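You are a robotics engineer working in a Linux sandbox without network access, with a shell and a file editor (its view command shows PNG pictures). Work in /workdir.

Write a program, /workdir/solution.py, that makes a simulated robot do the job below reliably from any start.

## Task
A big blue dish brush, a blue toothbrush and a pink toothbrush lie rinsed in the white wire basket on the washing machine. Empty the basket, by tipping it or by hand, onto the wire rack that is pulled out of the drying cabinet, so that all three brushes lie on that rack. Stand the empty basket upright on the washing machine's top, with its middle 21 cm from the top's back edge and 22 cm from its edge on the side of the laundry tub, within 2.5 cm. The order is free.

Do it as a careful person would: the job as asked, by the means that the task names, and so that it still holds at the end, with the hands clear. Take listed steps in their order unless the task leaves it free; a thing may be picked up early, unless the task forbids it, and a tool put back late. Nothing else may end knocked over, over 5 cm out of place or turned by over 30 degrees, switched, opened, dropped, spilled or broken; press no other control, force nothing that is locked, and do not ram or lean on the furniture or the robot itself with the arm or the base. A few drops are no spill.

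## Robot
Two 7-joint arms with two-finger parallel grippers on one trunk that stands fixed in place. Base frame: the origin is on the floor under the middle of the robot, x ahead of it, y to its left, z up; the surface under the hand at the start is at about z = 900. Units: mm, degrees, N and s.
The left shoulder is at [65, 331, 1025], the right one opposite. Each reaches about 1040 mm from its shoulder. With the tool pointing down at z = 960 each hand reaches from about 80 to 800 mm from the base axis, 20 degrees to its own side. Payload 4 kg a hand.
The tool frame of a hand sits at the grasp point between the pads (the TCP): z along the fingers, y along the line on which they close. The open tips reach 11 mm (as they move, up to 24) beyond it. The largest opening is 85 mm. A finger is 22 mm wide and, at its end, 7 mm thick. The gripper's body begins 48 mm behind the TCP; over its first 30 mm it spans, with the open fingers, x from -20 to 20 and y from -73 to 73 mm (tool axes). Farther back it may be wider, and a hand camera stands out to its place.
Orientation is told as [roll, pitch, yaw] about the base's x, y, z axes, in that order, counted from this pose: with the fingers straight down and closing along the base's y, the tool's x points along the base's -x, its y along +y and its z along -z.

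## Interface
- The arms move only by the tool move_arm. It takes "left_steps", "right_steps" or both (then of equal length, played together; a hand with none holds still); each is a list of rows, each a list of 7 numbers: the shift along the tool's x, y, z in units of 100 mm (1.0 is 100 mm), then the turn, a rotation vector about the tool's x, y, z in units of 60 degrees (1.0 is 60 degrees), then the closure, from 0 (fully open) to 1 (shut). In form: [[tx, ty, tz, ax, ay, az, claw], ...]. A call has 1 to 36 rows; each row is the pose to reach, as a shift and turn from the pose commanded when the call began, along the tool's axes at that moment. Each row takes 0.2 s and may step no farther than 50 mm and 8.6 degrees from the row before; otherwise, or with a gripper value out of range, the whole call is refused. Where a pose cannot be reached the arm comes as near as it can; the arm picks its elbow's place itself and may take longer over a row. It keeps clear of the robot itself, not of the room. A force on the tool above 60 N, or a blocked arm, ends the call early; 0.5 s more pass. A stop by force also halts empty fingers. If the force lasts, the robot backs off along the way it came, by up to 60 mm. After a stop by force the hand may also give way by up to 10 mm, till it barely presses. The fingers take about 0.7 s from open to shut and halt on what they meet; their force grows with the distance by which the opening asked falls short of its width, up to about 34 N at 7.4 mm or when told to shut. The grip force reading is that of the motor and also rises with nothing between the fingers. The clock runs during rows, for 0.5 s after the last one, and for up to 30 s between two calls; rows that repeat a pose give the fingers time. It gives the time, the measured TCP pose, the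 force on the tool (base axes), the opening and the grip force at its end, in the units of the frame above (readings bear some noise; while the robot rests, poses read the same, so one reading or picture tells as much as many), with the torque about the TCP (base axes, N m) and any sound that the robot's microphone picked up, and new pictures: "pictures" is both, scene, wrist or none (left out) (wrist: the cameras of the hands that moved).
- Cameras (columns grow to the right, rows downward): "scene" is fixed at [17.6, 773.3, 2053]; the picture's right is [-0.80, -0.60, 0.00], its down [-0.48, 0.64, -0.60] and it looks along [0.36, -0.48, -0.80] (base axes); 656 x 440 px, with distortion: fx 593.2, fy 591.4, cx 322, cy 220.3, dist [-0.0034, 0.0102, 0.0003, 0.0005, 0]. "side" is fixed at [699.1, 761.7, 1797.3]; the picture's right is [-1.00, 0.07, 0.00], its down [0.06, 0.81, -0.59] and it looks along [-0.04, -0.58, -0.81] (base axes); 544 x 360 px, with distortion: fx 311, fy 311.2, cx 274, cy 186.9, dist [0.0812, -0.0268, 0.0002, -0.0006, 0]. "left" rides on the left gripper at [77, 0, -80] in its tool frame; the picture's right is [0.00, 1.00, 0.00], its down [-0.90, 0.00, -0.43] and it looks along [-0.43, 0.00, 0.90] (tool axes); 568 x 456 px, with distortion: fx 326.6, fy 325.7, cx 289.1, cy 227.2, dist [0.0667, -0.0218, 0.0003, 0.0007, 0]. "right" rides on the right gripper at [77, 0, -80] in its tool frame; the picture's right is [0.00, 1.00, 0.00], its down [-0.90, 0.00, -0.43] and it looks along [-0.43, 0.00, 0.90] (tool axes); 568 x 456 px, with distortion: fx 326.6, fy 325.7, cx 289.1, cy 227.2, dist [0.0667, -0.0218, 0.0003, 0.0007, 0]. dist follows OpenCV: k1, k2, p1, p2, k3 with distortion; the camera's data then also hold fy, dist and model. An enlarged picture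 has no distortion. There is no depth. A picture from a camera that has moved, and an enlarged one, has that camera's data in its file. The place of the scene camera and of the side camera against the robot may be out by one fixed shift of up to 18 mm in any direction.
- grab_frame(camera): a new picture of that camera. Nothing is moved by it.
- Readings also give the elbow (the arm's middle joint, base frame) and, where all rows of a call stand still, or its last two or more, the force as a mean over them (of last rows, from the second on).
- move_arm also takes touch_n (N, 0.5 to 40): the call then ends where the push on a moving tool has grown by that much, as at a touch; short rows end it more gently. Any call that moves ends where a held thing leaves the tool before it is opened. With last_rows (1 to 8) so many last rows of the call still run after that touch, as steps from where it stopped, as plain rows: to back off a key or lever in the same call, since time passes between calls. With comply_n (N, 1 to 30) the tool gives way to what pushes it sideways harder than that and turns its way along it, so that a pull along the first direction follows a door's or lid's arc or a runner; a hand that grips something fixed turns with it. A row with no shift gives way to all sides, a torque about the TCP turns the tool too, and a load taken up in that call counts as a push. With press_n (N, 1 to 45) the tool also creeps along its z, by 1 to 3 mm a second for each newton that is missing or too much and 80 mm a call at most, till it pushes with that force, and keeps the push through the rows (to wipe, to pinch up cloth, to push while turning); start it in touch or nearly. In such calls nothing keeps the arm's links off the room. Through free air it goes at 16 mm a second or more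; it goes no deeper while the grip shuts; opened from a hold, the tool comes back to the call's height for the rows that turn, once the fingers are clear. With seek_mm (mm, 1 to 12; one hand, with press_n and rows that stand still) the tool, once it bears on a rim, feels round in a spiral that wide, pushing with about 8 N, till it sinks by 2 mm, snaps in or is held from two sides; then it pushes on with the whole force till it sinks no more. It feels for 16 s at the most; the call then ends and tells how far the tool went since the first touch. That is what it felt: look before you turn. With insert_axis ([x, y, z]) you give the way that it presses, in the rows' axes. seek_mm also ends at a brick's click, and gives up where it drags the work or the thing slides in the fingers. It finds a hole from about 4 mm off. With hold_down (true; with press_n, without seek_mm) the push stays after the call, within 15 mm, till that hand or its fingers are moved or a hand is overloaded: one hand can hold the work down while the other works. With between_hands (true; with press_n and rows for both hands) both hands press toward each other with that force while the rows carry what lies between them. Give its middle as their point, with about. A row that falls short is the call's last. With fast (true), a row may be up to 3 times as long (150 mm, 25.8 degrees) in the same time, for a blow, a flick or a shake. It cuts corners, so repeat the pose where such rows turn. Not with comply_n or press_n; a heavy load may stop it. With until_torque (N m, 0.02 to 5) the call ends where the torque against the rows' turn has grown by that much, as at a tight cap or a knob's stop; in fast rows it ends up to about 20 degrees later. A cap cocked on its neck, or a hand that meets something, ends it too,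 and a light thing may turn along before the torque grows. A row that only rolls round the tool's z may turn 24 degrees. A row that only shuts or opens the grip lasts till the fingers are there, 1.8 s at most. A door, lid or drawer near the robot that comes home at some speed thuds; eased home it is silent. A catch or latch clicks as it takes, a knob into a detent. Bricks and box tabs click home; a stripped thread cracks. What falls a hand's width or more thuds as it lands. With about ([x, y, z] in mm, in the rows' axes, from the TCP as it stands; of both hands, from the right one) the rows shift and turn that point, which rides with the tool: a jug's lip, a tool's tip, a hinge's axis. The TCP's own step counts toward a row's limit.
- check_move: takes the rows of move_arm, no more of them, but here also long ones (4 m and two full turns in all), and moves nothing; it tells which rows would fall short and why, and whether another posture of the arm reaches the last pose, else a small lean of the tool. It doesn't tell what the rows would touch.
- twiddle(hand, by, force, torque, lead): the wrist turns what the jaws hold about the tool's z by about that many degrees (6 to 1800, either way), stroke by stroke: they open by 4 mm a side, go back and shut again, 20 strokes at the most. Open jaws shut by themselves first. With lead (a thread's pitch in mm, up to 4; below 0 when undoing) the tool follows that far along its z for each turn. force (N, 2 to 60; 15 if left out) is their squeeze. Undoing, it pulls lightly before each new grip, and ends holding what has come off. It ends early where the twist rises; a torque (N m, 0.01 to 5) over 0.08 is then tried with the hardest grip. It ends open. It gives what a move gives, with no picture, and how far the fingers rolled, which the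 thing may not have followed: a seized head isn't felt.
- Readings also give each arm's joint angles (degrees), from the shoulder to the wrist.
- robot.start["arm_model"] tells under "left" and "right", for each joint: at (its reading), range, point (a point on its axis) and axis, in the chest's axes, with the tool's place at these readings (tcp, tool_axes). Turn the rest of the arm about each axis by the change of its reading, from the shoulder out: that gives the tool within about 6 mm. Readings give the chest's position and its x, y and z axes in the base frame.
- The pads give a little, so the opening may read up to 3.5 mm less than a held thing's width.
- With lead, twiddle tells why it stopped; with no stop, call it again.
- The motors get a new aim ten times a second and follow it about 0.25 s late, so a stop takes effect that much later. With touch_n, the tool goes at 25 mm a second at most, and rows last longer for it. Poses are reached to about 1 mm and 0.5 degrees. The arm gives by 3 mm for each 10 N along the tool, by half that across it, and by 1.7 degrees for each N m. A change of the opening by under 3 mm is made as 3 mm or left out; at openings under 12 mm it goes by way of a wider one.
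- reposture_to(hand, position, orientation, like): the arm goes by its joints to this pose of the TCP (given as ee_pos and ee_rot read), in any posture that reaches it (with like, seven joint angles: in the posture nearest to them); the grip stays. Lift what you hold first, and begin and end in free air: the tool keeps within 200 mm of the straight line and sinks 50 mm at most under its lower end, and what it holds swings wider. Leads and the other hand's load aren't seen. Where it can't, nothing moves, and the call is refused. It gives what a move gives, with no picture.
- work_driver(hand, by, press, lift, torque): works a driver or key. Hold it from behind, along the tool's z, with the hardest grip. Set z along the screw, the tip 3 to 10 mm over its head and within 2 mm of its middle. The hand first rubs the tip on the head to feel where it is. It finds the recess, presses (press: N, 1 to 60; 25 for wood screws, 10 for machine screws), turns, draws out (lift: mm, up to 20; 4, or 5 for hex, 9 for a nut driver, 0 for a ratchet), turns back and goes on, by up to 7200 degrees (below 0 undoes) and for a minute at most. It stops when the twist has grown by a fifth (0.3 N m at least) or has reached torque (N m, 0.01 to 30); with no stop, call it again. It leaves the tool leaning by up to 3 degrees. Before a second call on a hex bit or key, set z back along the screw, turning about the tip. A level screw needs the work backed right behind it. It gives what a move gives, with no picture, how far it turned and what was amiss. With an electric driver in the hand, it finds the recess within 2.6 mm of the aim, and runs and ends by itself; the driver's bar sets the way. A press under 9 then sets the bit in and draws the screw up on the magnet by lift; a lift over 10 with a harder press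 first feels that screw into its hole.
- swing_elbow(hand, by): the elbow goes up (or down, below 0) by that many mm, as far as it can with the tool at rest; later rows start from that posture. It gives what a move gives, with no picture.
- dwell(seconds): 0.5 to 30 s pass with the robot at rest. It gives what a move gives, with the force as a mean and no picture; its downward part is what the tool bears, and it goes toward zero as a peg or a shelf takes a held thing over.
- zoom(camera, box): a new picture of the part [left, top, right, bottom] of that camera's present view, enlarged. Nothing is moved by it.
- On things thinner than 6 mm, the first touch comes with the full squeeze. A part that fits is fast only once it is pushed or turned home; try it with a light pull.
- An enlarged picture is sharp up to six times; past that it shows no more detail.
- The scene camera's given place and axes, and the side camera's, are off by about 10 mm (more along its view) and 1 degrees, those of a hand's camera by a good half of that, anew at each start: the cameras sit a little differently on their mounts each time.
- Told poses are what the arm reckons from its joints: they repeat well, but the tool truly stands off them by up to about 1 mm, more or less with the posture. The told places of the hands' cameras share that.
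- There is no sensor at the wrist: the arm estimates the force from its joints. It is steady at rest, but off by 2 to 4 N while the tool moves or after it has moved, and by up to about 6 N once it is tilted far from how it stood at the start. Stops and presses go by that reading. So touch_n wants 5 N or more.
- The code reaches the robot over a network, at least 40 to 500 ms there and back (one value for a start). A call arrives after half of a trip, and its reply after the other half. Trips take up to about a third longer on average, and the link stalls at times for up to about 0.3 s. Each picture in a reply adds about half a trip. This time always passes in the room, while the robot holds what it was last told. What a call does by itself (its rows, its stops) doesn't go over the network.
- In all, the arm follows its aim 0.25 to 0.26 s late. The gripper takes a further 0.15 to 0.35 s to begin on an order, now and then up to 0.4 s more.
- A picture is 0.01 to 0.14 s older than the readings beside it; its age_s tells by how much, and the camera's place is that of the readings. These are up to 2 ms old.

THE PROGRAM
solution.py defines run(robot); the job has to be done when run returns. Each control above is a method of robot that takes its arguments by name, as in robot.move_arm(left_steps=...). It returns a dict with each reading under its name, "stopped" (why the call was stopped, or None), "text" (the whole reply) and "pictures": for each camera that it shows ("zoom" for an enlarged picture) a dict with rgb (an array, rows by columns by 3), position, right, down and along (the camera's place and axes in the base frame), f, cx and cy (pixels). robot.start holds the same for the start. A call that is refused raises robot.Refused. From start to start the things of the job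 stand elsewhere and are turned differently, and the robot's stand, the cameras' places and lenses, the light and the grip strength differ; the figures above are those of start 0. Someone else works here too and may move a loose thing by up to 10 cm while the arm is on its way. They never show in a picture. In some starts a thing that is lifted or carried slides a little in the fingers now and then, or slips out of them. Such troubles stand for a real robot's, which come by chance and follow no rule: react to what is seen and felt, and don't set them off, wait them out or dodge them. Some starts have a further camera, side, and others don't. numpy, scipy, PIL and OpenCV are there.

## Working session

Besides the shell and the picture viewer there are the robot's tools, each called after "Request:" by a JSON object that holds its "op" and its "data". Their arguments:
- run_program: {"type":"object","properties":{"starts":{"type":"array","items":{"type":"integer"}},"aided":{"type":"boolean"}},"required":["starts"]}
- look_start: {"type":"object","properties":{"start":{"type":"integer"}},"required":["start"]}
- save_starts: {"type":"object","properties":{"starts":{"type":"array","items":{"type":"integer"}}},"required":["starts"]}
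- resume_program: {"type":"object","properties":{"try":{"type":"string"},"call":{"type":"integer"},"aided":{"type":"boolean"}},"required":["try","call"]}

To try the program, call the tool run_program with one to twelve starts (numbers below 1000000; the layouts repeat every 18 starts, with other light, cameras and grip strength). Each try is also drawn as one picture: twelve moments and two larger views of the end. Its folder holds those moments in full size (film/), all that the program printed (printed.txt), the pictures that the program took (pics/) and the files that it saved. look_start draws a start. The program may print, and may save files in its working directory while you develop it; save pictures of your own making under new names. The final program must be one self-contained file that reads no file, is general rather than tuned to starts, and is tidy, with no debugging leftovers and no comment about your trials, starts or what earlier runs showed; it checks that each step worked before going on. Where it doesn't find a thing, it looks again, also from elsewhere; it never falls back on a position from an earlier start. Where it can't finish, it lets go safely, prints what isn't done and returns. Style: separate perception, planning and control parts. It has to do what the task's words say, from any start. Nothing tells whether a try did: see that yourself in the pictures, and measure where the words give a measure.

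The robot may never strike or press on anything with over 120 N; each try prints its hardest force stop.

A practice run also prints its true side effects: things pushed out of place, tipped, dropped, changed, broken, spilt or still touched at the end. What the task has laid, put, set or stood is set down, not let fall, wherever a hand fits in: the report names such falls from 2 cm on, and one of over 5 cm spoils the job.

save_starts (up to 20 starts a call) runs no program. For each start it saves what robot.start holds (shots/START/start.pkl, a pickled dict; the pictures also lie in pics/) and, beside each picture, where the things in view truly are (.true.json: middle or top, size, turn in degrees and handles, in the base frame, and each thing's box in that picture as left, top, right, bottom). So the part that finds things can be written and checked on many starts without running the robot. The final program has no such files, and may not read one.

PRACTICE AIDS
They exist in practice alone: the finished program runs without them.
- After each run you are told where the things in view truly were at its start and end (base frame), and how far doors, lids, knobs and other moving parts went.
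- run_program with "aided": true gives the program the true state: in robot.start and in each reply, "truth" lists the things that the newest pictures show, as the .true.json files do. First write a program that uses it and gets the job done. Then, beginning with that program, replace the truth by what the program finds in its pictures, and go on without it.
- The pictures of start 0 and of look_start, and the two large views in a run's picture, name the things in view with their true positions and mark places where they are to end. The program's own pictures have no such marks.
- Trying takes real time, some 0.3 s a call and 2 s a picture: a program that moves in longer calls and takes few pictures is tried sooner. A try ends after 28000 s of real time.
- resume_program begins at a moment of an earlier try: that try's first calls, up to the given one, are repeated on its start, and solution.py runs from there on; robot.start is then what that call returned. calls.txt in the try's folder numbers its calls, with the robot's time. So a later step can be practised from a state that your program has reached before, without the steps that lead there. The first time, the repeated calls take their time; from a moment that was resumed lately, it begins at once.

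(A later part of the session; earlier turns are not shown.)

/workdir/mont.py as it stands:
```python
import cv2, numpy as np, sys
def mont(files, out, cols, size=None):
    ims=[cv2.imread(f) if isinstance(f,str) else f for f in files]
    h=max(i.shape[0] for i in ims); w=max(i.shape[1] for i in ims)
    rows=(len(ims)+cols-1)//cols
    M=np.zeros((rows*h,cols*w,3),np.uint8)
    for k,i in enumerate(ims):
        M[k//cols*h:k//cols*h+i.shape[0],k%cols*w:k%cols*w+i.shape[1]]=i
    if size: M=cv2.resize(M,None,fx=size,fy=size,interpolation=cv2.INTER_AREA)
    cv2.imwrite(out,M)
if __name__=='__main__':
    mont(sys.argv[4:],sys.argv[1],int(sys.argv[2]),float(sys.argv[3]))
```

```bash
cd /workdir && cat src/e_job.py
```

```text
# ======================================================================================
# The job
# ======================================================================================

BRUSH_TRIES = 20
BASKET_TRIES = 6
ROUNDS = 3
GOAL_TOLERANCE = 8.0
HOVER = 55.0
LIGHT_PRESS = 1.0
BASKET_OPENING = 42.0
BASKET_LIFT = 14.0
SEARCH_BORDER = 130.0


class Job:
    """The steps of the job, each with its check."""

    def __init__(self, robot):
        self.arm, self.scene = Arm(robot), Scene()
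        self.plan = Planner(self.scene, self.arm.shoulder)
        self.troubles = (Trouble, robot.Refused)
        self.offset = NO_OFFSET
        self.taken_from = None
        self.failed = []
        self.basket_stood = False

    # Looking

    def look(self, pose=None):
        """A view from where the hand is, or from a pose with the fingers wide open."""
        if pose is not None:
            self.let_go()
            self.arm.move(self.plan.route(self.arm.pose, pose), FULL_OPENING)
            if not self.scene.on_rack_side(pose.at):
                self.arm.restore_posture()
        return View(self.arm.picture(), self.arm.opening, self.offset)

    def survey(self):
        """Make room, find the furniture, and measure on the rack how the camera sits."""
        self.arm.reposture("right", PARK_POSE, PARK_JOINTS)
        scene = self.scene
        for pose in SURVEY_POSES:
            self.arm.reposture("left", pose, SURVEY_JOINTS)
            first = self.look()
            washer = find_outline([first], WASHER, WORK_AREA, 200, np.arange(-12, 13),
                                  0.1, 0.6, True)
            if washer:
                break
        else:
            raise Missing("the washing machine was not found")
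        scene.washer, views = washer.frame, []
        for pose in self.plan.rack_survey():
            views.append(self.look(pose))
            rack = len(views) >= 3 and find_outline(views, RACK, scene.washer.child(RACK_NEAR),
                                                    120, np.arange(-6, 7), 3, 0.7, True)
            if rack:
                break
        else:
            raise Missing("the rack was not found")
        scene.rack, self.offset, first.offset = rack.frame, rack.offset, rack.offset
        scene.washer = refine([first], WASHER, scene.washer, 0.1).frame

    def measure_washer(self):
        """Fit the washer's edges anew, from near enough to set the basket by them."""
        views = []
        for pose in self.plan.washer_overviews():
            views.append(self.look(pose))
            fit = len(views) >= 2 and find_outline(views, WASHER, self.scene.washer, 30,
                                                   np.arange(-2, 3), 0.1, 0.65)
            if fit:
                self.scene.washer = fit.frame
                return
        raise Trouble("the edges of the washing machine were not found")

    def track_basket(self, view, around, span, turns):
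        """Look for the basket within a span and so many degrees of a frame; True if it shows."""
        fit = find_outline([view], BASKET, replace(around, z=self.scene.washer.z), span,
                           np.arange(-turns, turns + 1, 2), 3, 0.6)
        if fit:
            self.scene.basket = replace(fit.frame, z=self.scene.washer.z)
        return fit is not None

    def find_basket(self):
        """Find the basket where it stands now; gives a view down into it."""
        scene = self.scene
        for pose in ([None] if scene.basket else []) + self.plan.washer_overviews():
            if pose is None or self.track_basket(self.look(pose), scene.washer, 260, 90):
                for _ in range(2):
                    before = scene.basket
                    view = self.look(self.plan.view_over(before.at))
                    if not self.track_basket(view, before, 130, 24):
                        break
                    if scene.basket_is_at(before, 35):
                        return view
        raise Missing("the basket was not found")

    def brushes_on_washer(self, view):
        """The brushes that a view shows in the basket or beside it."""
        scene = self.scene
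        floor, found = scene.washer.child(UP * BASKET_FLOOR), {}
        for brush, lying in find_brushes(view, floor, WASHER_HALF + SEARCH_BORDER).items():
            if scene.in_basket(lying.frame.at):
                found[brush] = lying
            elif scene.washer.margin(lying.frame.at, WASHER_HALF) > 0:
                found[brush] = Lying(brush, replace(lying.frame, z=scene.washer.z))
        return found

    def check_rack(self, expected):
        """See which brushes lie on the rack, looking on till the expected ones are found."""
        scene, found = self.scene, {}
        for pose in self.plan.rack_overviews():
            seen = find_brushes(self.look(pose), scene.rack, RACK_HALF + SEARCH_BORDER)
            found = {brush: lying for brush, lying in seen.items()
                     if scene.rack.margin(lying.frame.at, RACK_HALF) > -60} | found
            if all(brush in found for brush in expected):
                break
        scene.on_rack = found

    def find_loose_brushes(self, wanted):
        """The brushes in the first view from above that shows a wanted one."""
        found = self.brushes_on_washer(self.find_basket())
        if found.keys() & wanted:
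            return found
        self.check_rack(BRUSHES)
        if self.scene.on_rack.keys() & wanted:
            return self.scene.on_rack
        for pose in self.plan.washer_overviews():
            found = self.brushes_on_washer(self.look(pose))
            places = [found[brush].frame.at for brush in wanted if brush in found]
            if places:
                return found | self.brushes_on_washer(self.look(self.plan.view_over(places[0])))
        return {}

    # The brushes

    def come_down(self, plan, opening):
        """Lower the hand to just over a brush, looking on the way; gives the plan corrected."""
        arm, lying, name = self.arm, plan.lying, plan.lying.brush.name
        arm.move(self.plan.route(arm.pose, plan.pose), opening)
        for height in (arm.pose.at[2] - plan.pose.at[2] - 60, HOVER):
            if arm.feel(self.plan.line(arm.pose, plan.pose.shifted(UP * max(height, HOVER)))):
                self.failed.append(plan.pose)
                raise Trouble(f"the hand met something on its way down to the {name}")
            error = sideways_error(self.look(), lying)
            if error is None:
                raise Trouble(f"the {name} is no longer where it was seen")
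        frame = lying.frame.child([0, error, 0])
        pose = plan.pose.shifted(frame.at - lying.frame.at)
        self.failed.append(pose)
        arm.move([pose.shifted(UP * (HOVER - 10))])
        return replace(plan, lying=Lying(lying.brush, frame), pose=pose)

    def draw_off_wall(self, drag):
        """Draw a brush toward the basket's middle, from behind or bearing lightly on its back."""
        arm = self.arm
        drag = self.come_down(drag, 0)
        on_its_back = arm.touch_down(drag.pose, drag.lying.brush.top + 4) > 3
        start = arm.pose.shifted(UP * (-LIGHT_PRESS if on_its_back else 2))
        arm.move(in_steps(arm.pose, [start] + [pose.shifted(start.at) for pose in drag.path], 5, 2))

    def take(self, grip):
        """Shut the fingers on a brush; gives the grip as it was made."""
        grip = self.come_down(grip, grip.opening)
        arm, pose, name = self.arm, grip.pose, grip.lying.brush.name
        above = arm.touch_down(pose)
        if above > 4:
            raise Trouble(f"the fingers touched {above:.0f} mm too high at the {name}")
        arm.move([arm.pose.shifted(-UP * LIGHT_PRESS)])
        arm.grasp(0.35 * grip.lying.brush.width, 1.5 * grip.lying.brush.width, name)
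        self.failed.clear()
        self.taken_from = pose
        return grip

    def move_brush(self, grip):
        """Take a brush to the rack and see how it lies there, also if it slipped out above it."""
        arm, scene, brush = self.arm, self.scene, grip.lying.brush
        scene.on_rack.pop(brush, None)
        place = self.plan.laying_pose(self.take(grip))
        try:
            arm.move(self.plan.carry_route(arm.pose, place))
            arm.set_down(place)
        finally:
            if scene.on_rack_side(arm.pose.at):
                self.check_rack([brush, *scene.on_rack])

    def move_brushes(self):
        """Bring the brushes to the rack, choosing each step from a new look."""
        scene = self.scene
        for _ in range(BRUSH_TRIES):
            wanted = scene.wanted()
            if not wanted:
                return
            try:
                brushes = self.find_loose_brushes(wanted)
                if scene.wanted() != wanted:
                    continue
                step = self.plan.next_step(brushes, wanted, self.failed)
                if isinstance(step, Grip):
                    self.move_brush(step)
                elif isinstance(step, Drag):
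                    self.draw_off_wall(step)
                elif isinstance(step, Tip):
                    self.tip_basket(step)
                elif scene.basket_has_room or all(brush in scene.on_rack for brush in wanted):
                    print("No further brush was found in the hand's reach.")
                    return
                else:
                    self.find_basket()
                    self.carry_basket(scene.working_place)
            except self.troubles as trouble:
                print(f"Trying again: {trouble}.")
                self.recover()

    # The basket

    def take_basket(self):
        """Shut the fingers on the basket's rim; gives the pose of that grip."""
        arm, scene = self.arm, self.scene
        seen = scene.basket
        pose = self.plan.basket_grip(seen)
        arm.move(self.plan.route(arm.pose, pose), BASKET_OPENING)
        arm.move(self.plan.line(arm.pose, pose.shifted(UP * 60)))
        if not self.track_basket(self.look(), seen, 130, 24):
            raise Trouble("the basket didn't show from above its rim")
        if not scene.basket_is_at(seen, 8) or abs(scene.basket.yaw - seen.yaw) > 4:
            raise Trouble("the basket is no longer where it was seen")
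        if arm.feel(self.plan.line(arm.pose, pose)):
            raise Trouble("the hand met something on its way down to the rim")
        arm.grasp(EMPTY_OPENING, 14, "basket's rim")
        self.taken_from = None
        return pose

    def tip_basket(self, tip):
        """Tip the basket and stand it upright again where it was."""
        pose = self.take_basket()
        self.arm.move(tip.path)
        self.arm.set_down(pose)
        self.failed.clear()

    def carry_basket(self, place):
        """Lift the basket just off the top and set it down at a place."""
        arm, pose = self.arm, self.take_basket()
        goal, lift = self.plan.basket_grip(place), UP * BASKET_LIFT
        arm.move(in_steps(arm.pose, [pose.shifted(lift)], 7)
                 + in_steps(pose.shifted(lift), [goal.shifted(lift)], 15, 4))
        arm.set_down(goal)
        self.scene.basket = place

    def stand_basket(self):
        """Move the basket till it is seen to stand at its goal."""
        scene, measured = self.scene, False
        for tries_left in range(BASKET_TRIES, -1, -1):
            try:
                if not measured:
                    self.measure_washer()
                    measured = True
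                self.find_basket()
                self.basket_stood = scene.basket_is_at(scene.goal, GOAL_TOLERANCE)
                if self.basket_stood or not tries_left:
                    return
                self.carry_basket(scene.goal)
            except self.troubles as trouble:
                print(f"Trying again: {trouble}.")
                self.recover()

    # Getting clear

    def let_go(self):
        """If the hand still holds a brush, lay it back; if the basket, set it down on the spot."""
        arm = self.arm
        if arm.holds and self.taken_from:
            arm.move(self.plan.route(arm.pose, self.taken_from))
            arm.set_down(self.taken_from)
        elif arm.holds:
            arm.set_down(arm.pose.shifted(-UP * BASKET_LIFT))

    def recover(self):
        """Bring the hand up empty after a trouble."""
        try:
            self.let_go()
            self.arm.move(self.plan.line(self.arm.pose, self.plan.raised(self.arm.pose)))
        except self.troubles as trouble:
            print(f"Getting clear: {trouble}.")

    def undone(self):
        left = [f"the {brush.name} is not on the rack" for brush in self.scene.wanted()]
        return left + ([] if self.basket_stood else ["the basket is not at its place"])

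    def do(self):
        self.survey()
        for _ in range(ROUNDS):
            self.move_brushes()
            self.stand_basket()
            laid = list(self.scene.on_rack)
            self.check_rack(laid)
            if all(map(self.scene.is_laid, laid)):
                break


def run(robot):
    job = Job(robot)
    try:
        job.do()
    except (Missing, *job.troubles) as trouble:
        print(f"Giving up: {trouble}.")
        if job.scene.washer:
            job.recover()
    undone = job.undone()
    print("Not done: " + "; ".join(undone) + "." if undone else "Done.")
```

```bash
cd /workdir && grep -n "def laying_pose" -A42 src/c_planning.py; grep -n "def set_down" -A28 src/d_control.py; grep -n "def is_laid" -A14 src/c_planning.py; ls runs/038_start72/pics | tail -22; cat vw.py | head -40
```

```text
345:    def laying_pose(self, grip):
346-        """The pose that lays a gripped brush across the rack's bars, in its lane if it can."""
347-        scene, lying, brush = self.scene, grip.lying, grip.lying.brush
348-        others = [other for other in scene.on_rack.values() if other.brush is not brush]
349-        hand, held_at = hand_points(grip.opening), lying.frame.local(grip.pose.at)
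350-        spin = scene.rack.yaw - 90 - grip.pose.facing
351-        yaw = 90 * np.sign(wrap(lying.frame.yaw + spin - scene.rack.yaw))
352-        choices = []
353-        for x, deeper in product(range(-200, 1, 4), (0, 40, 80)):
354-            frame = scene.rack.child([x, LANE_MIDDLE - deeper, 0], yaw)
355-            pose = Pose(frame.world(held_at), grip.pose.axes).spun(frame.yaw - lying.frame.yaw)
356-            points = pose.world(hand)
357-            room = min(brush_clearance(np.vstack([points, Lying(brush, frame).spine()]), others),
358-                       scene.furniture_clearance(points), 20)
359-            merit = room - 10 * (not self.reaches(pose)) - 0.05 * (abs(x - LANES[brush]) + deeper)
360-            choices.append((merit, pose))
361-        return self.fitted(max(choices, key=lambda choice: choice[0])[1])
362-
363-    def squared(self, basket):
364-        """A basket's frame on the washer's top, counted so that its y points to the tub's side."""
365-        washer = self.scene.washer
366-        return replace(basket, z=washer.z, yaw=washer.yaw + wrap(basket.yaw - washer.yaw, 180))
367-
368-    def basket_grip(self, basket):
369-        """The pose that holds a basket by the rim of its long wall on the tub's side."""
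370-        return self.squared(basket).pose([-8, BASKET_HALF[1], BASKET_RIM - 11], 0, 38)
132:    def set_down(self, pose):
133-        """Lower what is held till it bears at about this pose, and let go."""
134-        self.touch_down(pose)
135-        self.release()
84:    def is_laid(self, brush):
85-        return (brush in self.on_rack and
86-                self.rack.margin(self.on_rack[brush].spine(), RACK_HALF).min() > RACK_EDGE_MARGIN)
87-
88-    def wanted(self):
89-        """The brushes that are still to be laid."""
90-        return [brush for brush in BRUSHES if not self.is_laid(brush)]
91-
92-    def furniture_clearance(self, points):
93-        """The least distance of points from the cabinet and the shelf."""
94-        x, y, z = self.corner.local(points).T
95-        cabinet = np.maximum(-CABINET_OVERHANG - x, y)
96-        shelf = np.maximum(2 * WASHER_HALF[0] - SHELF_DEPTH - x, SHELF_CLEAR - z)
97-        return min(cabinet.min(), shelf.min())
98-
063_left.json
063_left.png
066_left.json
066_left.png
070_left.json
070_left.png
072_left.json
072_left.png
085_left.json
085_left.png
089_left.json
089_left.png
091_left.json
091_left.png
093_left.json
093_left.png
097_left.json
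097_left.png
106_left.json
106_left.png
109_left.json
109_left.png
import pickle,sys,cv2
from mont import mont
# usage: vw.py cols scale RUN:i,j RUN:k ...
ims=[]
for a in sys.argv[3:]:
    run,idx=a.split(':'); V=pickle.load(open(f'runs/{run}/views.pkl','rb'))
    for i in map(int,idx.split(',')):
        im=cv2.cvtColor(V[i]['pic']['rgb'],cv2.COLOR_RGB2BGR); cv2.putText(im,f'{run[4:]} {i}',(8,24),0,.7,(0,0,255),2); ims.append(im)
mont(ims,'v/a.png',int(sys.argv[1]),float(sys.argv[2]))
```

```bash
cd /workdir && cut -c1-60 runs/038_start66/calls.txt | sed -n 28,60p; ls runs/038_start66/pics | grep png | tr '\n' ' '
```

```text
28 86.5 s move_arm
29 86.8 s grab_frame
30 92.9 s move_arm
31 93.2 s grab_frame
32 99.0 s move_arm
33 102.2 s move_arm
34 102.5 s grab_frame
35 108.0 s move_arm
36 108.3 s grab_frame
37 109.5 s move_arm
38 111.7 s move_arm
39 114.9 s move_arm
40 115.8 s move_arm
41 117.2 s move_arm
42 124.0 s move_arm
43 126.4 s move_arm
44 129.6 s move_arm
45 131.0 s move_arm
46 133.8 s move_arm
47 134.0 s grab_frame
48 140.2 s move_arm
49 140.5 s grab_frame
50 145.3 s move_arm
51 149.3 s move_arm
52 149.5 s grab_frame
53 155.1 s move_arm
54 155.3 s grab_frame
55 156.5 s move_arm
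56 158.9 s move_arm
57 162.0 s move_arm
58 162.9 s move_arm
59 164.5 s move_arm
60 171.7 s move_arm
000_left.png 000_right.png 000_scene.png 000_side.png 004_left.png 007_left.png 009_left.png 012_left.png 015_left.png 018_left.png 022_left.png 025_left.png 039_left.png 042_left.png 046_left.png 049_left.png 063_left.png 066_left.png 070_left.png 072_left.png 086_left.png 088_left.png 091_left.png 094_left.png 098_left.png 107_left.png 110_left.png 
```

```bash
cd /workdir && mkdir -p v && python -c "
import cv2
from mont import mont
ims=[]
for r,ids in (('66',(42,46,49,63)),('72',(66,70,72,85))):
    for i in ids:
        im=cv2.imread(f'runs/038_start{r}/pics/{i:03d}_left.png'); cv2.putText(im,f'{r} {i}',(8,24),0,.7,(0,0,255),2); ims.append(im)
mont(ims,'v/last_check.png',4,0.8)
"
```

```text
(no output)
```

View /workdir/v/last_check.png

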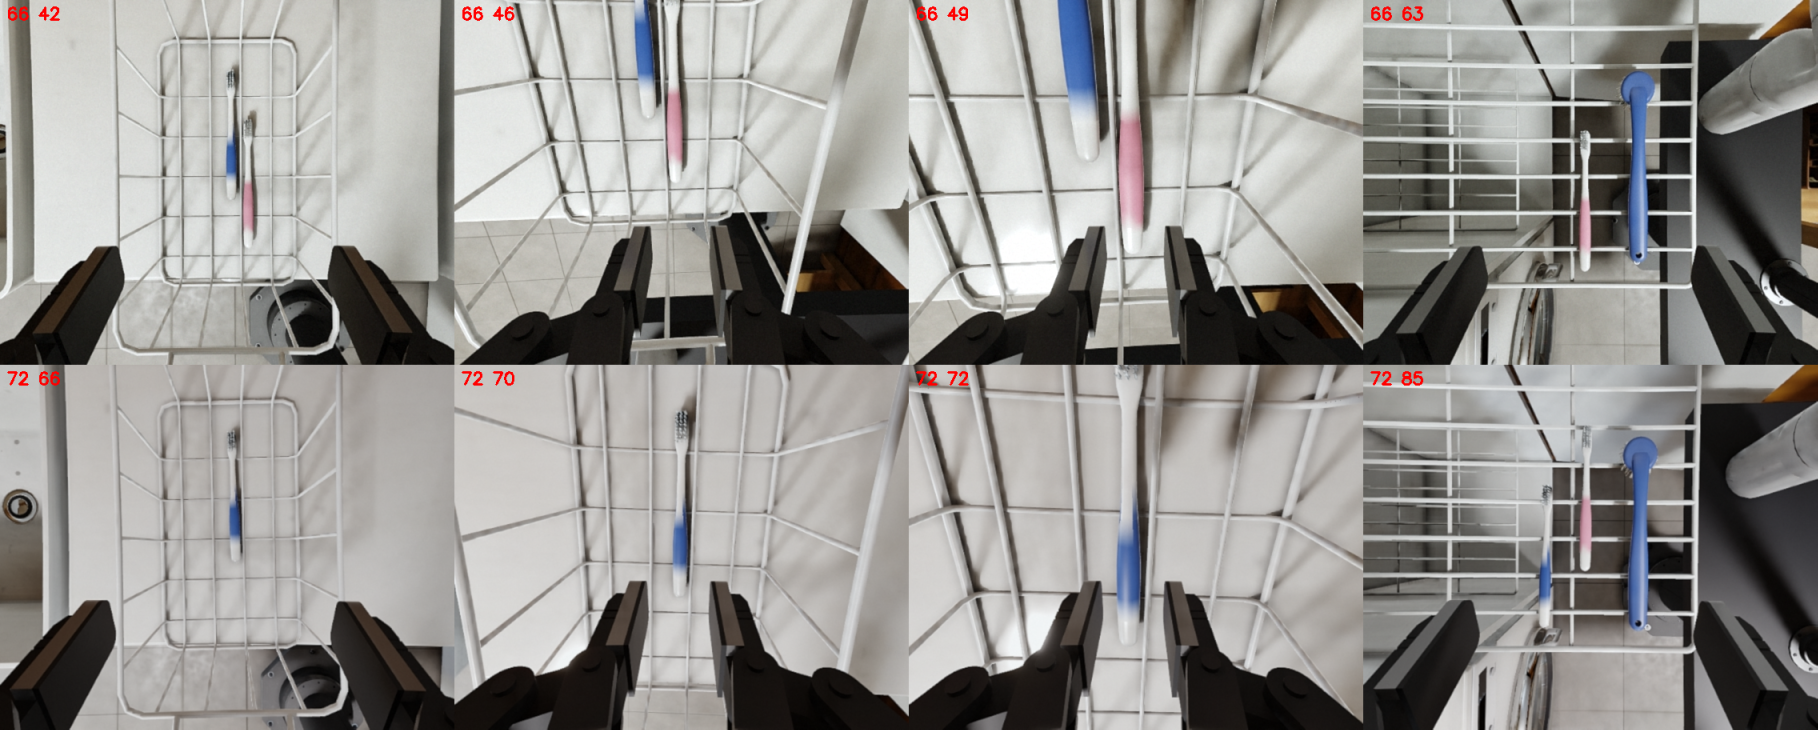

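```bash
cd /workdir && cat src/a_head.py | sed -n 1,260p
```

```text
"""Empty the wire basket onto the drying rack by hand, then stand the basket at its place.

The left hand does the work and the looking; the right arm is folded out of its way. A brush that
lies too near a wall of the basket is first drawn off it, or made to slide by tipping the basket.
Parts: shapes (the build of the things), perception, planning, control, and the job itself.
Units are mm, degrees and N, in the base frame unless said otherwise.
"""
from dataclasses import dataclass, field, replace
from itertools import product, takewhile

import cv2
import numpy as np
from scipy.ndimage import map_coordinates
from scipy.spatial.transform import Rotation

# ======================================================================================
# Geometry and shapes
# ======================================================================================

UP = np.array([0.0, 0.0, 1.0])
FINGERS_DOWN = np.diag([-1.0, 1.0, -1.0])


def turn(axis, angle):
    return Rotation.from_rotvec(np.asarray(axis, float) * angle, degrees=True).as_matrix()


def heading(angle):
    return np.array([np.cos(np.radians(angle)), np.sin(np.radians(angle)), 0.0])


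def bearing(vector):
    return float(np.degrees(np.arctan2(vector[1], vector[0])))


def wrap(angle, period=360.0):
    return (angle + period / 2) % period - period / 2


def tool_axes(facing, lean=0.0, toward=None):
    """Tool axes with the camera on the side `facing` and the fingers leaning `toward`."""
    toward = facing if toward is None else toward
    return turn(heading(toward - 90), lean) @ turn(UP, facing + 180) @ FINGERS_DOWN


@dataclass(frozen=True)
class Pose:
    """A pose of the tool."""
    at: np.ndarray
    axes: np.ndarray

    @property
    def facing(self):
        return bearing(self.axes[:, 0])

    def shifted(self, by):
        return Pose(self.at + by, self.axes)

    def spun(self, angle):
        return Pose(self.at, turn(UP, angle) @ self.axes)

    def leaned(self, angle, toward):
        return Pose(self.at, turn(heading(toward - 90), angle) @ self.axes)

    def toward(self, other, share):
        """A pose on the way to another; the camera never swings through the robot's side."""
        spin = other.facing - self.facing
        tilt = Rotation.from_matrix(other.spun(-spin).axes @ self.axes.T).as_rotvec(degrees=True)
        return Pose(self.at + share * (other.at - self.at),
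                    turn(tilt, share) @ self.axes).spun(share * spin)

    def gap(self, other):
        """The distance and the angle to another pose."""
        return (np.linalg.norm(other.at - self.at),
                np.degrees(Rotation.from_matrix(other.axes @ self.axes.T).magnitude()))

    def world(self, points):
        return self.at + np.asarray(points, float) @ self.axes.T


def in_steps(start, poses, step=40.0, step_angle=7.0):
    """The way from a pose through further poses, in short steps."""
    steps = []
    for pose in poses:
        distance, angle = start.gap(pose)
        angle = max(angle, abs(pose.facing - start.facing))
        count = max(1, int(np.ceil(max(distance / step, angle / step_angle) - 0.05)))
        steps += [start.toward(pose, k / count) for k in range(1, count + 1)]
        start = pose
    return steps


@dataclass(frozen=True)
class Frame:
    """The place and turn of an upright thing."""
    x: float
    y: float
    z: float
    yaw: float

    @property
    def at(self):
        return np.array([self.x, self.y, self.z])

    def world(self, points):
        return self.at + np.asarray(points, float) @ turn(UP, self.yaw).T

    def local(self, points):
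        return (np.asarray(points, float) - self.at) @ turn(UP, self.yaw)

    def child(self, point, yaw=0.0):
        return Frame(*self.world(point), wrap(self.yaw + yaw))

    def pose(self, point, facing, lean=0.0, toward=None):
        """A pose of the tool that is given in this frame."""
        return Pose(self.world(point), tool_axes(facing, lean, toward)).spun(self.yaw)

    def margin(self, points, half):
        """How far points lie inside a rectangle about this frame."""
        return (half - abs(self.local(points)[..., :2])).min(-1)


class Outline:
    """Straight lines (start, end, thickness) that a thing shows, in its own frame.

    A line with a thickness is a wire; one without is an edge with the bright side on its left.
    """

    def __init__(self, lines, spacing):
        self.lines = [(np.array(a, float), np.array(b, float), t) for a, b, t in lines]
        self.wires = self.lines[0][2] > 0
        points, directions, thickness = [], [], []
        for start, end, thick in self.lines:
            length = np.linalg.norm(end - start)
            count = max(2, round(length / spacing))
            points.append(start + np.outer((np.arange(count) + 0.5) / count, end - start))
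            directions += [(end - start) / length] * count
            thickness += [thick] * count
        self.points = np.vstack(points)
        self.directions = np.array(directions)
        self.thickness = np.array(thickness, float)
        self.radius = np.hypot(self.points[:, 0], self.points[:, 1]).max() + spacing

    def level_groups(self):
        """The level lines, grouped by height and direction."""
        groups = {}
        for start, end, _ in self.lines:
            if start[2] == end[2]:
                groups.setdefault((start[2], bearing(end - start)), []).append((start, end))
        return groups


def wire_ring(half, height, corner, thickness):
    a, b = half
    sides = [side for s in (-1, 1) for side in (((corner - a, s * b), (a - corner, s * b)),
                                                ((s * a, corner - b), (s * a, b - corner)))]
    return [((*start, height), (*end, height), thickness) for start, end in sides]


# The basket, from the middle of its foot.
BASKET_HALF = np.array([180.0, 100.0])
BASKET_WALL = 3.5
BASKET_FLOOR = 6.0
BASKET_RIM = 153.0
BASKET_TOP = 170.0
BASKET_HANDLE = 14.0


def basket_outline():
    a, b = BASKET_HALF
    lines = wire_ring(BASKET_HALF, 2, 22, 5) + wire_ring(BASKET_HALF, BASKET_RIM, 22, 6)
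    for y in (-65, -20, 25, 70):
        lines.append(((8 - a, y, 2), (a - 8, y, 2), 3))
        lines += [((s * a, y, 12), (s * a, y, BASKET_RIM - 6), 3) for s in (-1, 1)]
    for x in range(-140, 101, 60):
        lines.append(((x, 8 - b, 0), (x, b - 8, 0), 3))
        lines += [((x, s * b, 12), (x, s * b, BASKET_RIM - 6), 3) for s in (-1, 1)]
    return Outline(lines, 12)


# The rack, from the middle of its top.
RACK_HALF = np.array([250.0, 237.0])


def rack_outline():
    a, b = RACK_HALF
    lines = wire_ring(RACK_HALF, -2.5, 15, 6)
    lines += [((5 - a, y, -2.5), (a - 5, y, -2.5), 5) for y in range(-163, 188, 50)]
    lines += [((x, 5 - b, -9), (x, b - 5, -9), 5) for x in (-83, 83)]
    return Outline(lines, 14)


# The washing machine, from the middle of its top: x to the back, y to the laundry tub.
# The drying cabinet stands flush with its front on the other side, a shelf hangs over its back.
WASHER_HALF = np.array([274.0, 298.0])
WASHER_HEIGHT = 850.0
SHELF_DEPTH = 260.0
SHELF_CLEAR = 470.0
RACK_NEAR = np.array([-355.0, -585.0, 50.0])
BASKET_GOAL = np.array([WASHER_HALF[0] - 210, WASHER_HALF[1] - 220, 0])


def washer_outline():
    corners = [(sx * WASHER_HALF[0], sy * WASHER_HALF[1], 0)
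               for sx, sy in ((-1, -1), (1, -1), (1, 1), (-1, 1))]
    return Outline([(corners[i - 1], corners[i], 0) for i in range(4)], 12)


BASKET, RACK, WASHER = basket_outline(), rack_outline(), washer_outline()


@dataclass(frozen=True)
class Brush:
    """The build of a brush. Places count from the middle of its coloured part toward the head.

    `profile` gives the width at places from tail to head; `holds` are places to hold it by, the
    best first; `most_roll` is how far the hand may lean sideways while both fingers catch it.
    """
    name: str
    colour: str
    coloured: float
    width: int
    handle_height: float
    top: float
    holds: tuple
    most_roll: int
    profile: tuple

    @property
    def tail(self):
        return self.profile[0][0]

    @property
    def head(self):
        return self.profile[-1][0]


TOOTHBRUSH = dict(width=15, handle_height=5, top=12, holds=(10, 20, 0, -10, -20), most_roll=6,
                  profile=((-62, 11), (-30, 15), (15, 15), (55, 8), (90, 8), (100, 13), (131, 13)))
PINK_BRUSH = Brush("pink toothbrush", "pink", coloured=65, **TOOTHBRUSH)
BLUE_BRUSH = Brush("blue toothbrush", "blue", coloured=52, **TOOTHBRUSH)
DISH_BRUSH = Brush("dish brush", "blue", coloured=250, width=22, handle_height=20, top=39,
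                   holds=(5, 15, -5, 25, -15, 35, -25), most_roll=21,
                   profile=((-125, 20), (-50, 24), (65, 19), (80, 50), (125, 50)))
BRUSHES = (DISH_BRUSH, PINK_BRUSH, BLUE_BRUSH)


@dataclass(frozen=True)
class Lying:
    """A brush as it lies: the frame is on its support, with x toward the head."""
    brush: Brush
    frame: Frame

    def spine(self):
        places = np.linspace(self.brush.tail, self.brush.head, 25)
        return self.frame.world(np.outer(places, [1, 0, 0]))

    def distance(self, points):
        """The level distance of points from the brush."""
        along, across, _ = self.frame.local(points).T
```

```bash
cd /workdir && cat src/b_perception.py
```

```text
# ======================================================================================
# Perception
# ======================================================================================

NO_OFFSET = np.zeros(6)
SCAN_CELL = 2.5


class View:
    """A picture of the hand camera.

    `offset` is how the camera sits off its told pose: a shift and a turn in its own axes.
    """

    def __init__(self, picture, opening, offset=NO_OFFSET):
        self.rgb = np.asarray(picture["rgb"], np.float32)
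        self.offset = offset
        self.told_at = np.array(picture["position"], float)
        left, _, right = np.linalg.svd(np.array([picture[k] for k in ("right", "down", "along")]).T)
        self.told_axes = left @ right
        self.focal = np.array([picture["f"], picture.get("fy", picture["f"])])
        self.centre = np.array([picture["cx"], picture["cy"]])
        self.distortion = np.array(picture.get("dist", np.zeros(5)), float)
        self.shade = np.log(self.rgb.mean(2) + 20)
        dimmest = self.rgb.min(2)
        self.white = self.rgb[dimmest >= np.percentile(dimmest, 70)].mean(0)
        self.whiteness = np.log(np.maximum(dimmest, 0.45 * self.white.min()) + 20)
        self.free = self._free_of_fingers(opening)

    def _pixels(self, points):
        depth = np.maximum(points[..., 2], 1.0)
        x, y = points[..., 0] / depth, points[..., 1] / depth
        k1, k2, p1, p2, k3 = self.distortion
        r = np.minimum(x * x + y * y, 1.6)
        gain = 1 + r * (k1 + r * (k2 + r * k3))
        bent = np.stack([x * gain + 2 * p1 * x * y + p2 * (r + 2 * x * x),
                         y * gain + 2 * p2 * x * y + p1 * (r + 2 * y * y)], -1)
        return bent * self.focal + self.centre

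    def _free_of_fingers(self, opening):
        sin, cos = np.sin(np.radians(CAMERA_TILT)), np.cos(np.radians(CAMERA_TILT))
        axes = np.array([[0, 1, 0], [-cos, 0, -sin], [-sin, 0, cos]]).T
        hidden = np.zeros(self.rgb.shape[:2], np.uint8)
        for part in finger_parts(opening):
            pixels = self._pixels((part - CAMERA_MOUNT) @ axes - self.offset[:3])
            cv2.fillConvexPoly(hidden, cv2.convexHull(pixels.astype(np.int32)), 1)
        hidden = cv2.dilate(hidden, np.ones((21, 21), np.uint8))
        hidden[:4] = hidden[-4:] = hidden[:, :4] = hidden[:, -4:] = 1
        return (1 - hidden).astype(np.float32)

    def project(self, points, offset=None):
        """The pixels and depths of points."""
        offset = self.offset if offset is None else offset
        seen = ((points - self.told_at) @ self.told_axes - offset[:3]) @ turn(offset[3:], 1)
        return self._pixels(seen), seen[..., 2]

    def rectify(self, images, frame, xs, ys):
        """The images as they would look laid flat on a level plane, indexed [x, y]."""
        grid = np.stack(np.meshgrid(xs, ys, [0.0], indexing="ij"), -1)[:, :, 0]
        pixels, depth = self.project(frame.world(grid))
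        pixels[depth < 30] = -10
        pixels = np.clip(pixels, -10, 5000).astype(np.float32)
        return [cv2.remap(image, pixels, None, cv2.INTER_LINEAR) for image in images]

    def colour_mask(self, colour):
        """Where the picture is blue or pink, judged against its own white."""
        balanced = cv2.GaussianBlur(self.rgb * (self.white.mean() / self.white), (0, 0), 0.8)
        red, green, blue = cv2.split(balanced + 8)
        if colour == "blue":
            mask = (blue > 1.4 * red) & (blue > 1.2 * green) & (blue > 50)
        else:
            mask = (red > 1.15 * green) & (blue > 1.02 * green) & (red > 1.04 * blue) & (red > 60)
        return mask.astype(np.float32)


@dataclass(frozen=True)
class Fit:
    """An outline laid over pictures: `support` is the share of its visible lines found there."""
    frame: Frame
    offset: np.ndarray
    support: float
    visible: float


class LineEvidence:
    """How much each place of a level plane looks like a wire or an edge of some direction."""

    def __init__(self, view, frame, ticks, wires):
        image, free = view.rectify([view.shade if wires else view.whiteness, view.free],
                                   frame, ticks, ticks)
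        image = cv2.GaussianBlur(image, (0, 0), 0.8 if wires else 1.2)
        self.wires = wires
        self.free = cv2.erode(free, np.ones((7, 7), np.uint8))
        self.dx, self.dy = np.gradient(image)
        self.dxx, self.dxy = np.gradient(self.dx)
        self.dyy = np.gradient(self.dy, axis=1)

    def along(self, direction):
        nx, ny, _ = heading(direction + 90).astype(np.float32)
        if self.wires:
            across = self.dxx * nx * nx + 2 * self.dxy * nx * ny + self.dyy * ny * ny
            strength = np.maximum(abs(across) - abs(self.dxx + self.dyy - across), 0)
            strength = strength / (strength + 0.008)
        else:
            strength = np.maximum(self.dx * nx + self.dy * ny, 0)
            strength = strength / (strength + 0.05)
        strength = cv2.dilate(strength * self.free, np.ones((3, 3), np.uint8))
        return (strength - cv2.blur(strength, (13, 13))) * self.free


def scan(views, outline, around, span, turns, count):
    """The likeliest frames of an outline within `span` of a frame, among the given turns."""
    half, steps = int(outline.radius / SCAN_CELL) + 1, int(span / SCAN_CELL)
    ticks = np.arange(-half - steps, half + steps + 1) * SCAN_CELL
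    groups = outline.level_groups()
    evidence = {height: [LineEvidence(view, around.child(UP * height), ticks, outline.wires)
                         for view in views] for height, _ in groups}
    scores = np.zeros((len(turns), 2 * steps + 1, 2 * steps + 1), np.float32)
    for score, yaw in zip(scores, turns):
        for (height, direction), lines in groups.items():
            template = np.zeros((2 * half + 1, 2 * half + 1), np.float32)
            for line in lines:
                cells = np.rint(np.array(line) @ turn(UP, yaw).T / SCAN_CELL + half).astype(int)
                cv2.line(template, cells[0, 1::-1].tolist(), cells[1, 1::-1].tolist(), 1.0)
            seen = sum(layer.along(yaw + direction) for layer in evidence[height])
            slant = np.abs(heading(yaw)).max()
            score += cv2.matchTemplate(seen, template, cv2.TM_CCORR) / slant
    frames = []
    for _ in range(count):
        k, i, j = np.unravel_index(scores.argmax(), scores.shape)
        frames.append(around.child(np.array([i - steps, j - steps, 0]) * SCAN_CELL, turns[k]))
        scores[abs(turns - turns[k]) < 6, max(i - 6, 0):i + 7, max(j - 6, 0):j + 7] = -np.inf
    return frames


class LineMatch:
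    """Where the points of an outline show in a view, searched for across each line."""

    def __init__(self, view, outline, frame, offset, reach):
        pixels, depth = view.project(frame.world(outline.points), offset)
        along = view.project(frame.world(outline.points + outline.directions), offset)[0] - pixels
        scale = view.focal[0] / np.maximum(depth, 1)
        length = np.linalg.norm(along, axis=1)
        free = map_coordinates(view.free, pixels[:, ::-1].T, order=0) > 0
        seen = np.flatnonzero(free & (depth > 50) & (length > 0.3 * scale))
        pixels, along = pixels[seen], along[seen] / length[seen, None]
        normal = along[:, ::-1] * [1, -1]
        half = outline.thickness[seen] * scale[seen] / 2
        shifts = np.arange(-reach, reach + 0.01, 0.5)
        image = view.shade if outline.wires else view.whiteness

        def profile(aside):
            at = pixels[:, None] + normal[:, None] * (shifts + aside[:, None])[..., None]
            at = at + along[:, None] * np.array([-3.0, 0.0, 3.0])[:, None, None, None]
            return map_coordinates(image, [at[..., 1], at[..., 0]], order=1, mode="nearest").mean(0)

        if outline.wires:
            first = profile(0.9 - half) - profile(-0.9 - half)
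            second = profile(half - 0.9) - profile(half + 0.9)
            strength = (np.sqrt(np.maximum(first, 0) * np.maximum(second, 0))
                        + 0.15 * (abs(first) + abs(second)))
        else:
            strength = profile(half + 1.2) - profile(half - 1.2)
        best = (strength * (1 - 0.4 * (shifts / reach) ** 2)).argmax(1)
        found = (strength[np.arange(len(seen)), best] > 0.012) & (abs(shifts[best]) < reach)
        self.view, self.visible = view, len(seen)
        self.points, self.normal = outline.points[seen[found]], normal[found]
        self.pixels = pixels[found] + self.normal * shifts[best[found], None]

    def errors(self, frame, offset):
        pixels = self.view.project(frame.world(self.points), offset)[0]
        return ((pixels - self.pixels) * self.normal).sum(1)


def refine(views, outline, frame, height_doubt, calibrate=False):
    """Fit an outline's frame to the views and, if asked, the camera's offset along with it."""
    state = np.r_[frame.x, frame.y, frame.z, frame.yaw, views[0].offset]
    prior = np.r_[state[:4], NO_OFFSET]
    doubt = np.array([100, 100, height_doubt, 30, 6, 6, 6, 0.7, 0.7, 0.7])
    free = 10 if calibrate else 4

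    def errors(values):
        return np.concatenate([m.errors(Frame(*values[:4]), values[4:]) for m in matches])

    for reach in (16, 12, 9, 6, 4, 4, 3) if calibrate else (8, 6, 4, 3):
        matches = [LineMatch(view, outline, Frame(*state[:4]), state[4:], reach) for view in views]
        for _ in range(3):
            now = errors(state)
            slope = np.column_stack([(errors(state + 0.01 * step) - now) / 0.01
                                     for step in np.eye(10)[:free]])
            weight = 0.1 / (1 + (now / (0.25 * reach)) ** 2)
            system = slope.T @ (slope * weight[:, None]) + np.diag(doubt[:free] ** -2.0)
            pull = slope.T @ (weight * now) + ((state - prior) / doubt ** 2)[:free]
            state[:free] -= np.linalg.solve(system, pull)
    matches = [LineMatch(view, outline, Frame(*state[:4]), state[4:], 7) for view in views]
    visible = sum(match.visible for match in matches)
    support = (abs(errors(state)) < 2.1).sum() / max(visible, 1)
    return Fit(Frame(*state[:4]), state[4:], support, visible / len(views) / len(outline.points))


def find_outline(views, outline, around, span, turns, height_doubt, least_support, calibrate=False):
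    """The best fit of an outline near a frame, or None if the views don't bear it out."""
    fits = [refine(views, outline, frame, height_doubt, calibrate)
            for frame in [around, *scan(views, outline, around, span, turns, 3)]]
    best = max(fits, key=lambda fit: fit.support * fit.visible ** 0.5)
    return best if best.support >= least_support and best.visible > 0.3 else None


def coloured_patches(view, brush, area, half, known):
    """The patches of a brush's colour on a level area that are none of the known brushes.

    Each is given by its points in the area's frame, a millimetre apart.
    """
    xs, ys = (np.arange(-h, h + 1.0) for h in half)
    mask, free = view.rectify([view.colour_mask(brush.colour), view.free],
                              area.child(UP * brush.handle_height), xs, ys)
    cells = np.argwhere(mask > 0.5)
    points = area.world(np.c_[cells - half, np.zeros(len(cells))])
    for other in known:
        if other.brush.colour == brush.colour:
            mask[tuple(cells[other.distance(points) < 5].T)] = 0
    mask = cv2.morphologyEx((mask > 0.5).astype(np.uint8), cv2.MORPH_CLOSE, disc(11))
    count, labels = cv2.connectedComponents(cv2.morphologyEx(mask, cv2.MORPH_OPEN, disc(5)))
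    cut = set(labels[cv2.erode(free, disc(5)) < 0.5])
    patches = [np.argwhere(labels == label) - half for label in range(1, count) if label not in cut]
    return sorted(patches, key=len, reverse=True)


def disc(size):
    return cv2.getStructuringElement(cv2.MORPH_ELLIPSE, (size, size))


def densest_strip(points, width):
    """The middle, direction and length of the straight strip that holds most of the points."""
    def fill(direction):
        across = points @ heading(direction + 90)[:2]
        rows = np.rint(across - across.min()).astype(int)
        counts = np.convolve(np.bincount(rows), np.ones(width))
        return counts.max(), direction, across.min() + counts.argmax() - (width - 1) / 2

    _, direction, offset = max(fill(direction) for direction in range(0, 180, 3))
    strip = points[abs(points @ heading(direction + 90)[:2] - offset) < width / 2 + 5]
    middle = strip.mean(0)
    axis = np.linalg.eigh(np.cov(strip.T))[1][:, 1]
    first, last = np.percentile((strip - middle) @ axis, [0.5, 99.5])
    return middle + axis * (first + last) / 2, bearing(axis), last - first


def toward_neck(view, frame):
    """A toothbrush's frame, turned to its neck: white, wider than a wire, darker to both sides."""
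    def likeness(turned):
        shade, free = view.rectify([view.shade, view.free], turned.child(UP * 6),
                                   np.arange(62.0, 94), np.arange(-7.0, 8))
        across = np.median(shade, 0) - np.log(view.white.mean() + 20)
        middle, flank = across[5:10].mean(), min(across[4], across[10])
        contrast = sum(min(middle - side.mean(), 0.7) for side in (across[:2], across[-2:]))
        return free.mean() * (1.25 * middle + contrast - 1.5 * max(middle - flank, 0))

    return max((frame.child([0, 0, 0], yaw) for yaw in np.r_[-4:5, 176:185]), key=likeness)


def find_brushes(view, area, half):
    """The brushes that lie in full view on a level area."""
    found = []
    for brush in BRUSHES:
        for points in coloured_patches(view, brush, area, half, found):
            if not 0.4 < len(points) / (brush.coloured * brush.width) < 1.7:
                continue
            middle, direction, length = densest_strip(points, brush.width)
            slender = len(points) <= 1.6 * brush.width * length
            if not (slender and 0.65 < length / brush.coloured < 1.45):
                continue
            frame = area.child([*middle, 0], direction)
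            if brush is DISH_BRUSH:
                along, across = ((points - middle) @ turn(UP, direction)[:2, :2]).T
                if (along * (abs(across) > 0.6 * brush.width)).sum() < 0:
                    frame = frame.child([0, 0, 0], 180)
            else:
                frame = toward_neck(view, frame)
            found.append(Lying(brush, frame))
            break
    return {lying.brush: lying for lying in found}


def sideways_error(view, lying):
    """How far to its left a brush lies of where it was taken to be, as far as that shows.

    None if its place is in view and it isn't there.
    """
    brush, slack = lying.brush, 7
    xs = np.arange(-0.4 * brush.coloured, 0.4 * brush.coloured)
    ys = np.arange(-brush.width / 2 - slack, brush.width / 2 + slack + 0.1, 0.5)
    mask, free = view.rectify([view.colour_mask(brush.colour), view.free],
                              lying.frame.child(UP * brush.handle_height), xs, ys)
    seen = (free * (abs(ys) < brush.width / 2)).sum(1) > 1.2 * brush.width
    if seen.sum() < 12:
        return 0.0
    rows = (mask > 0.5)[seen]
    rows = rows[rows.sum(1) > 0.5 * brush.width]
    if len(rows) < 0.7 * seen.sum():
        return None
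    return float(np.median(ys[rows.argmax(1)] + ys[::-1][rows[:, ::-1].argmax(1)]) / 2)
```

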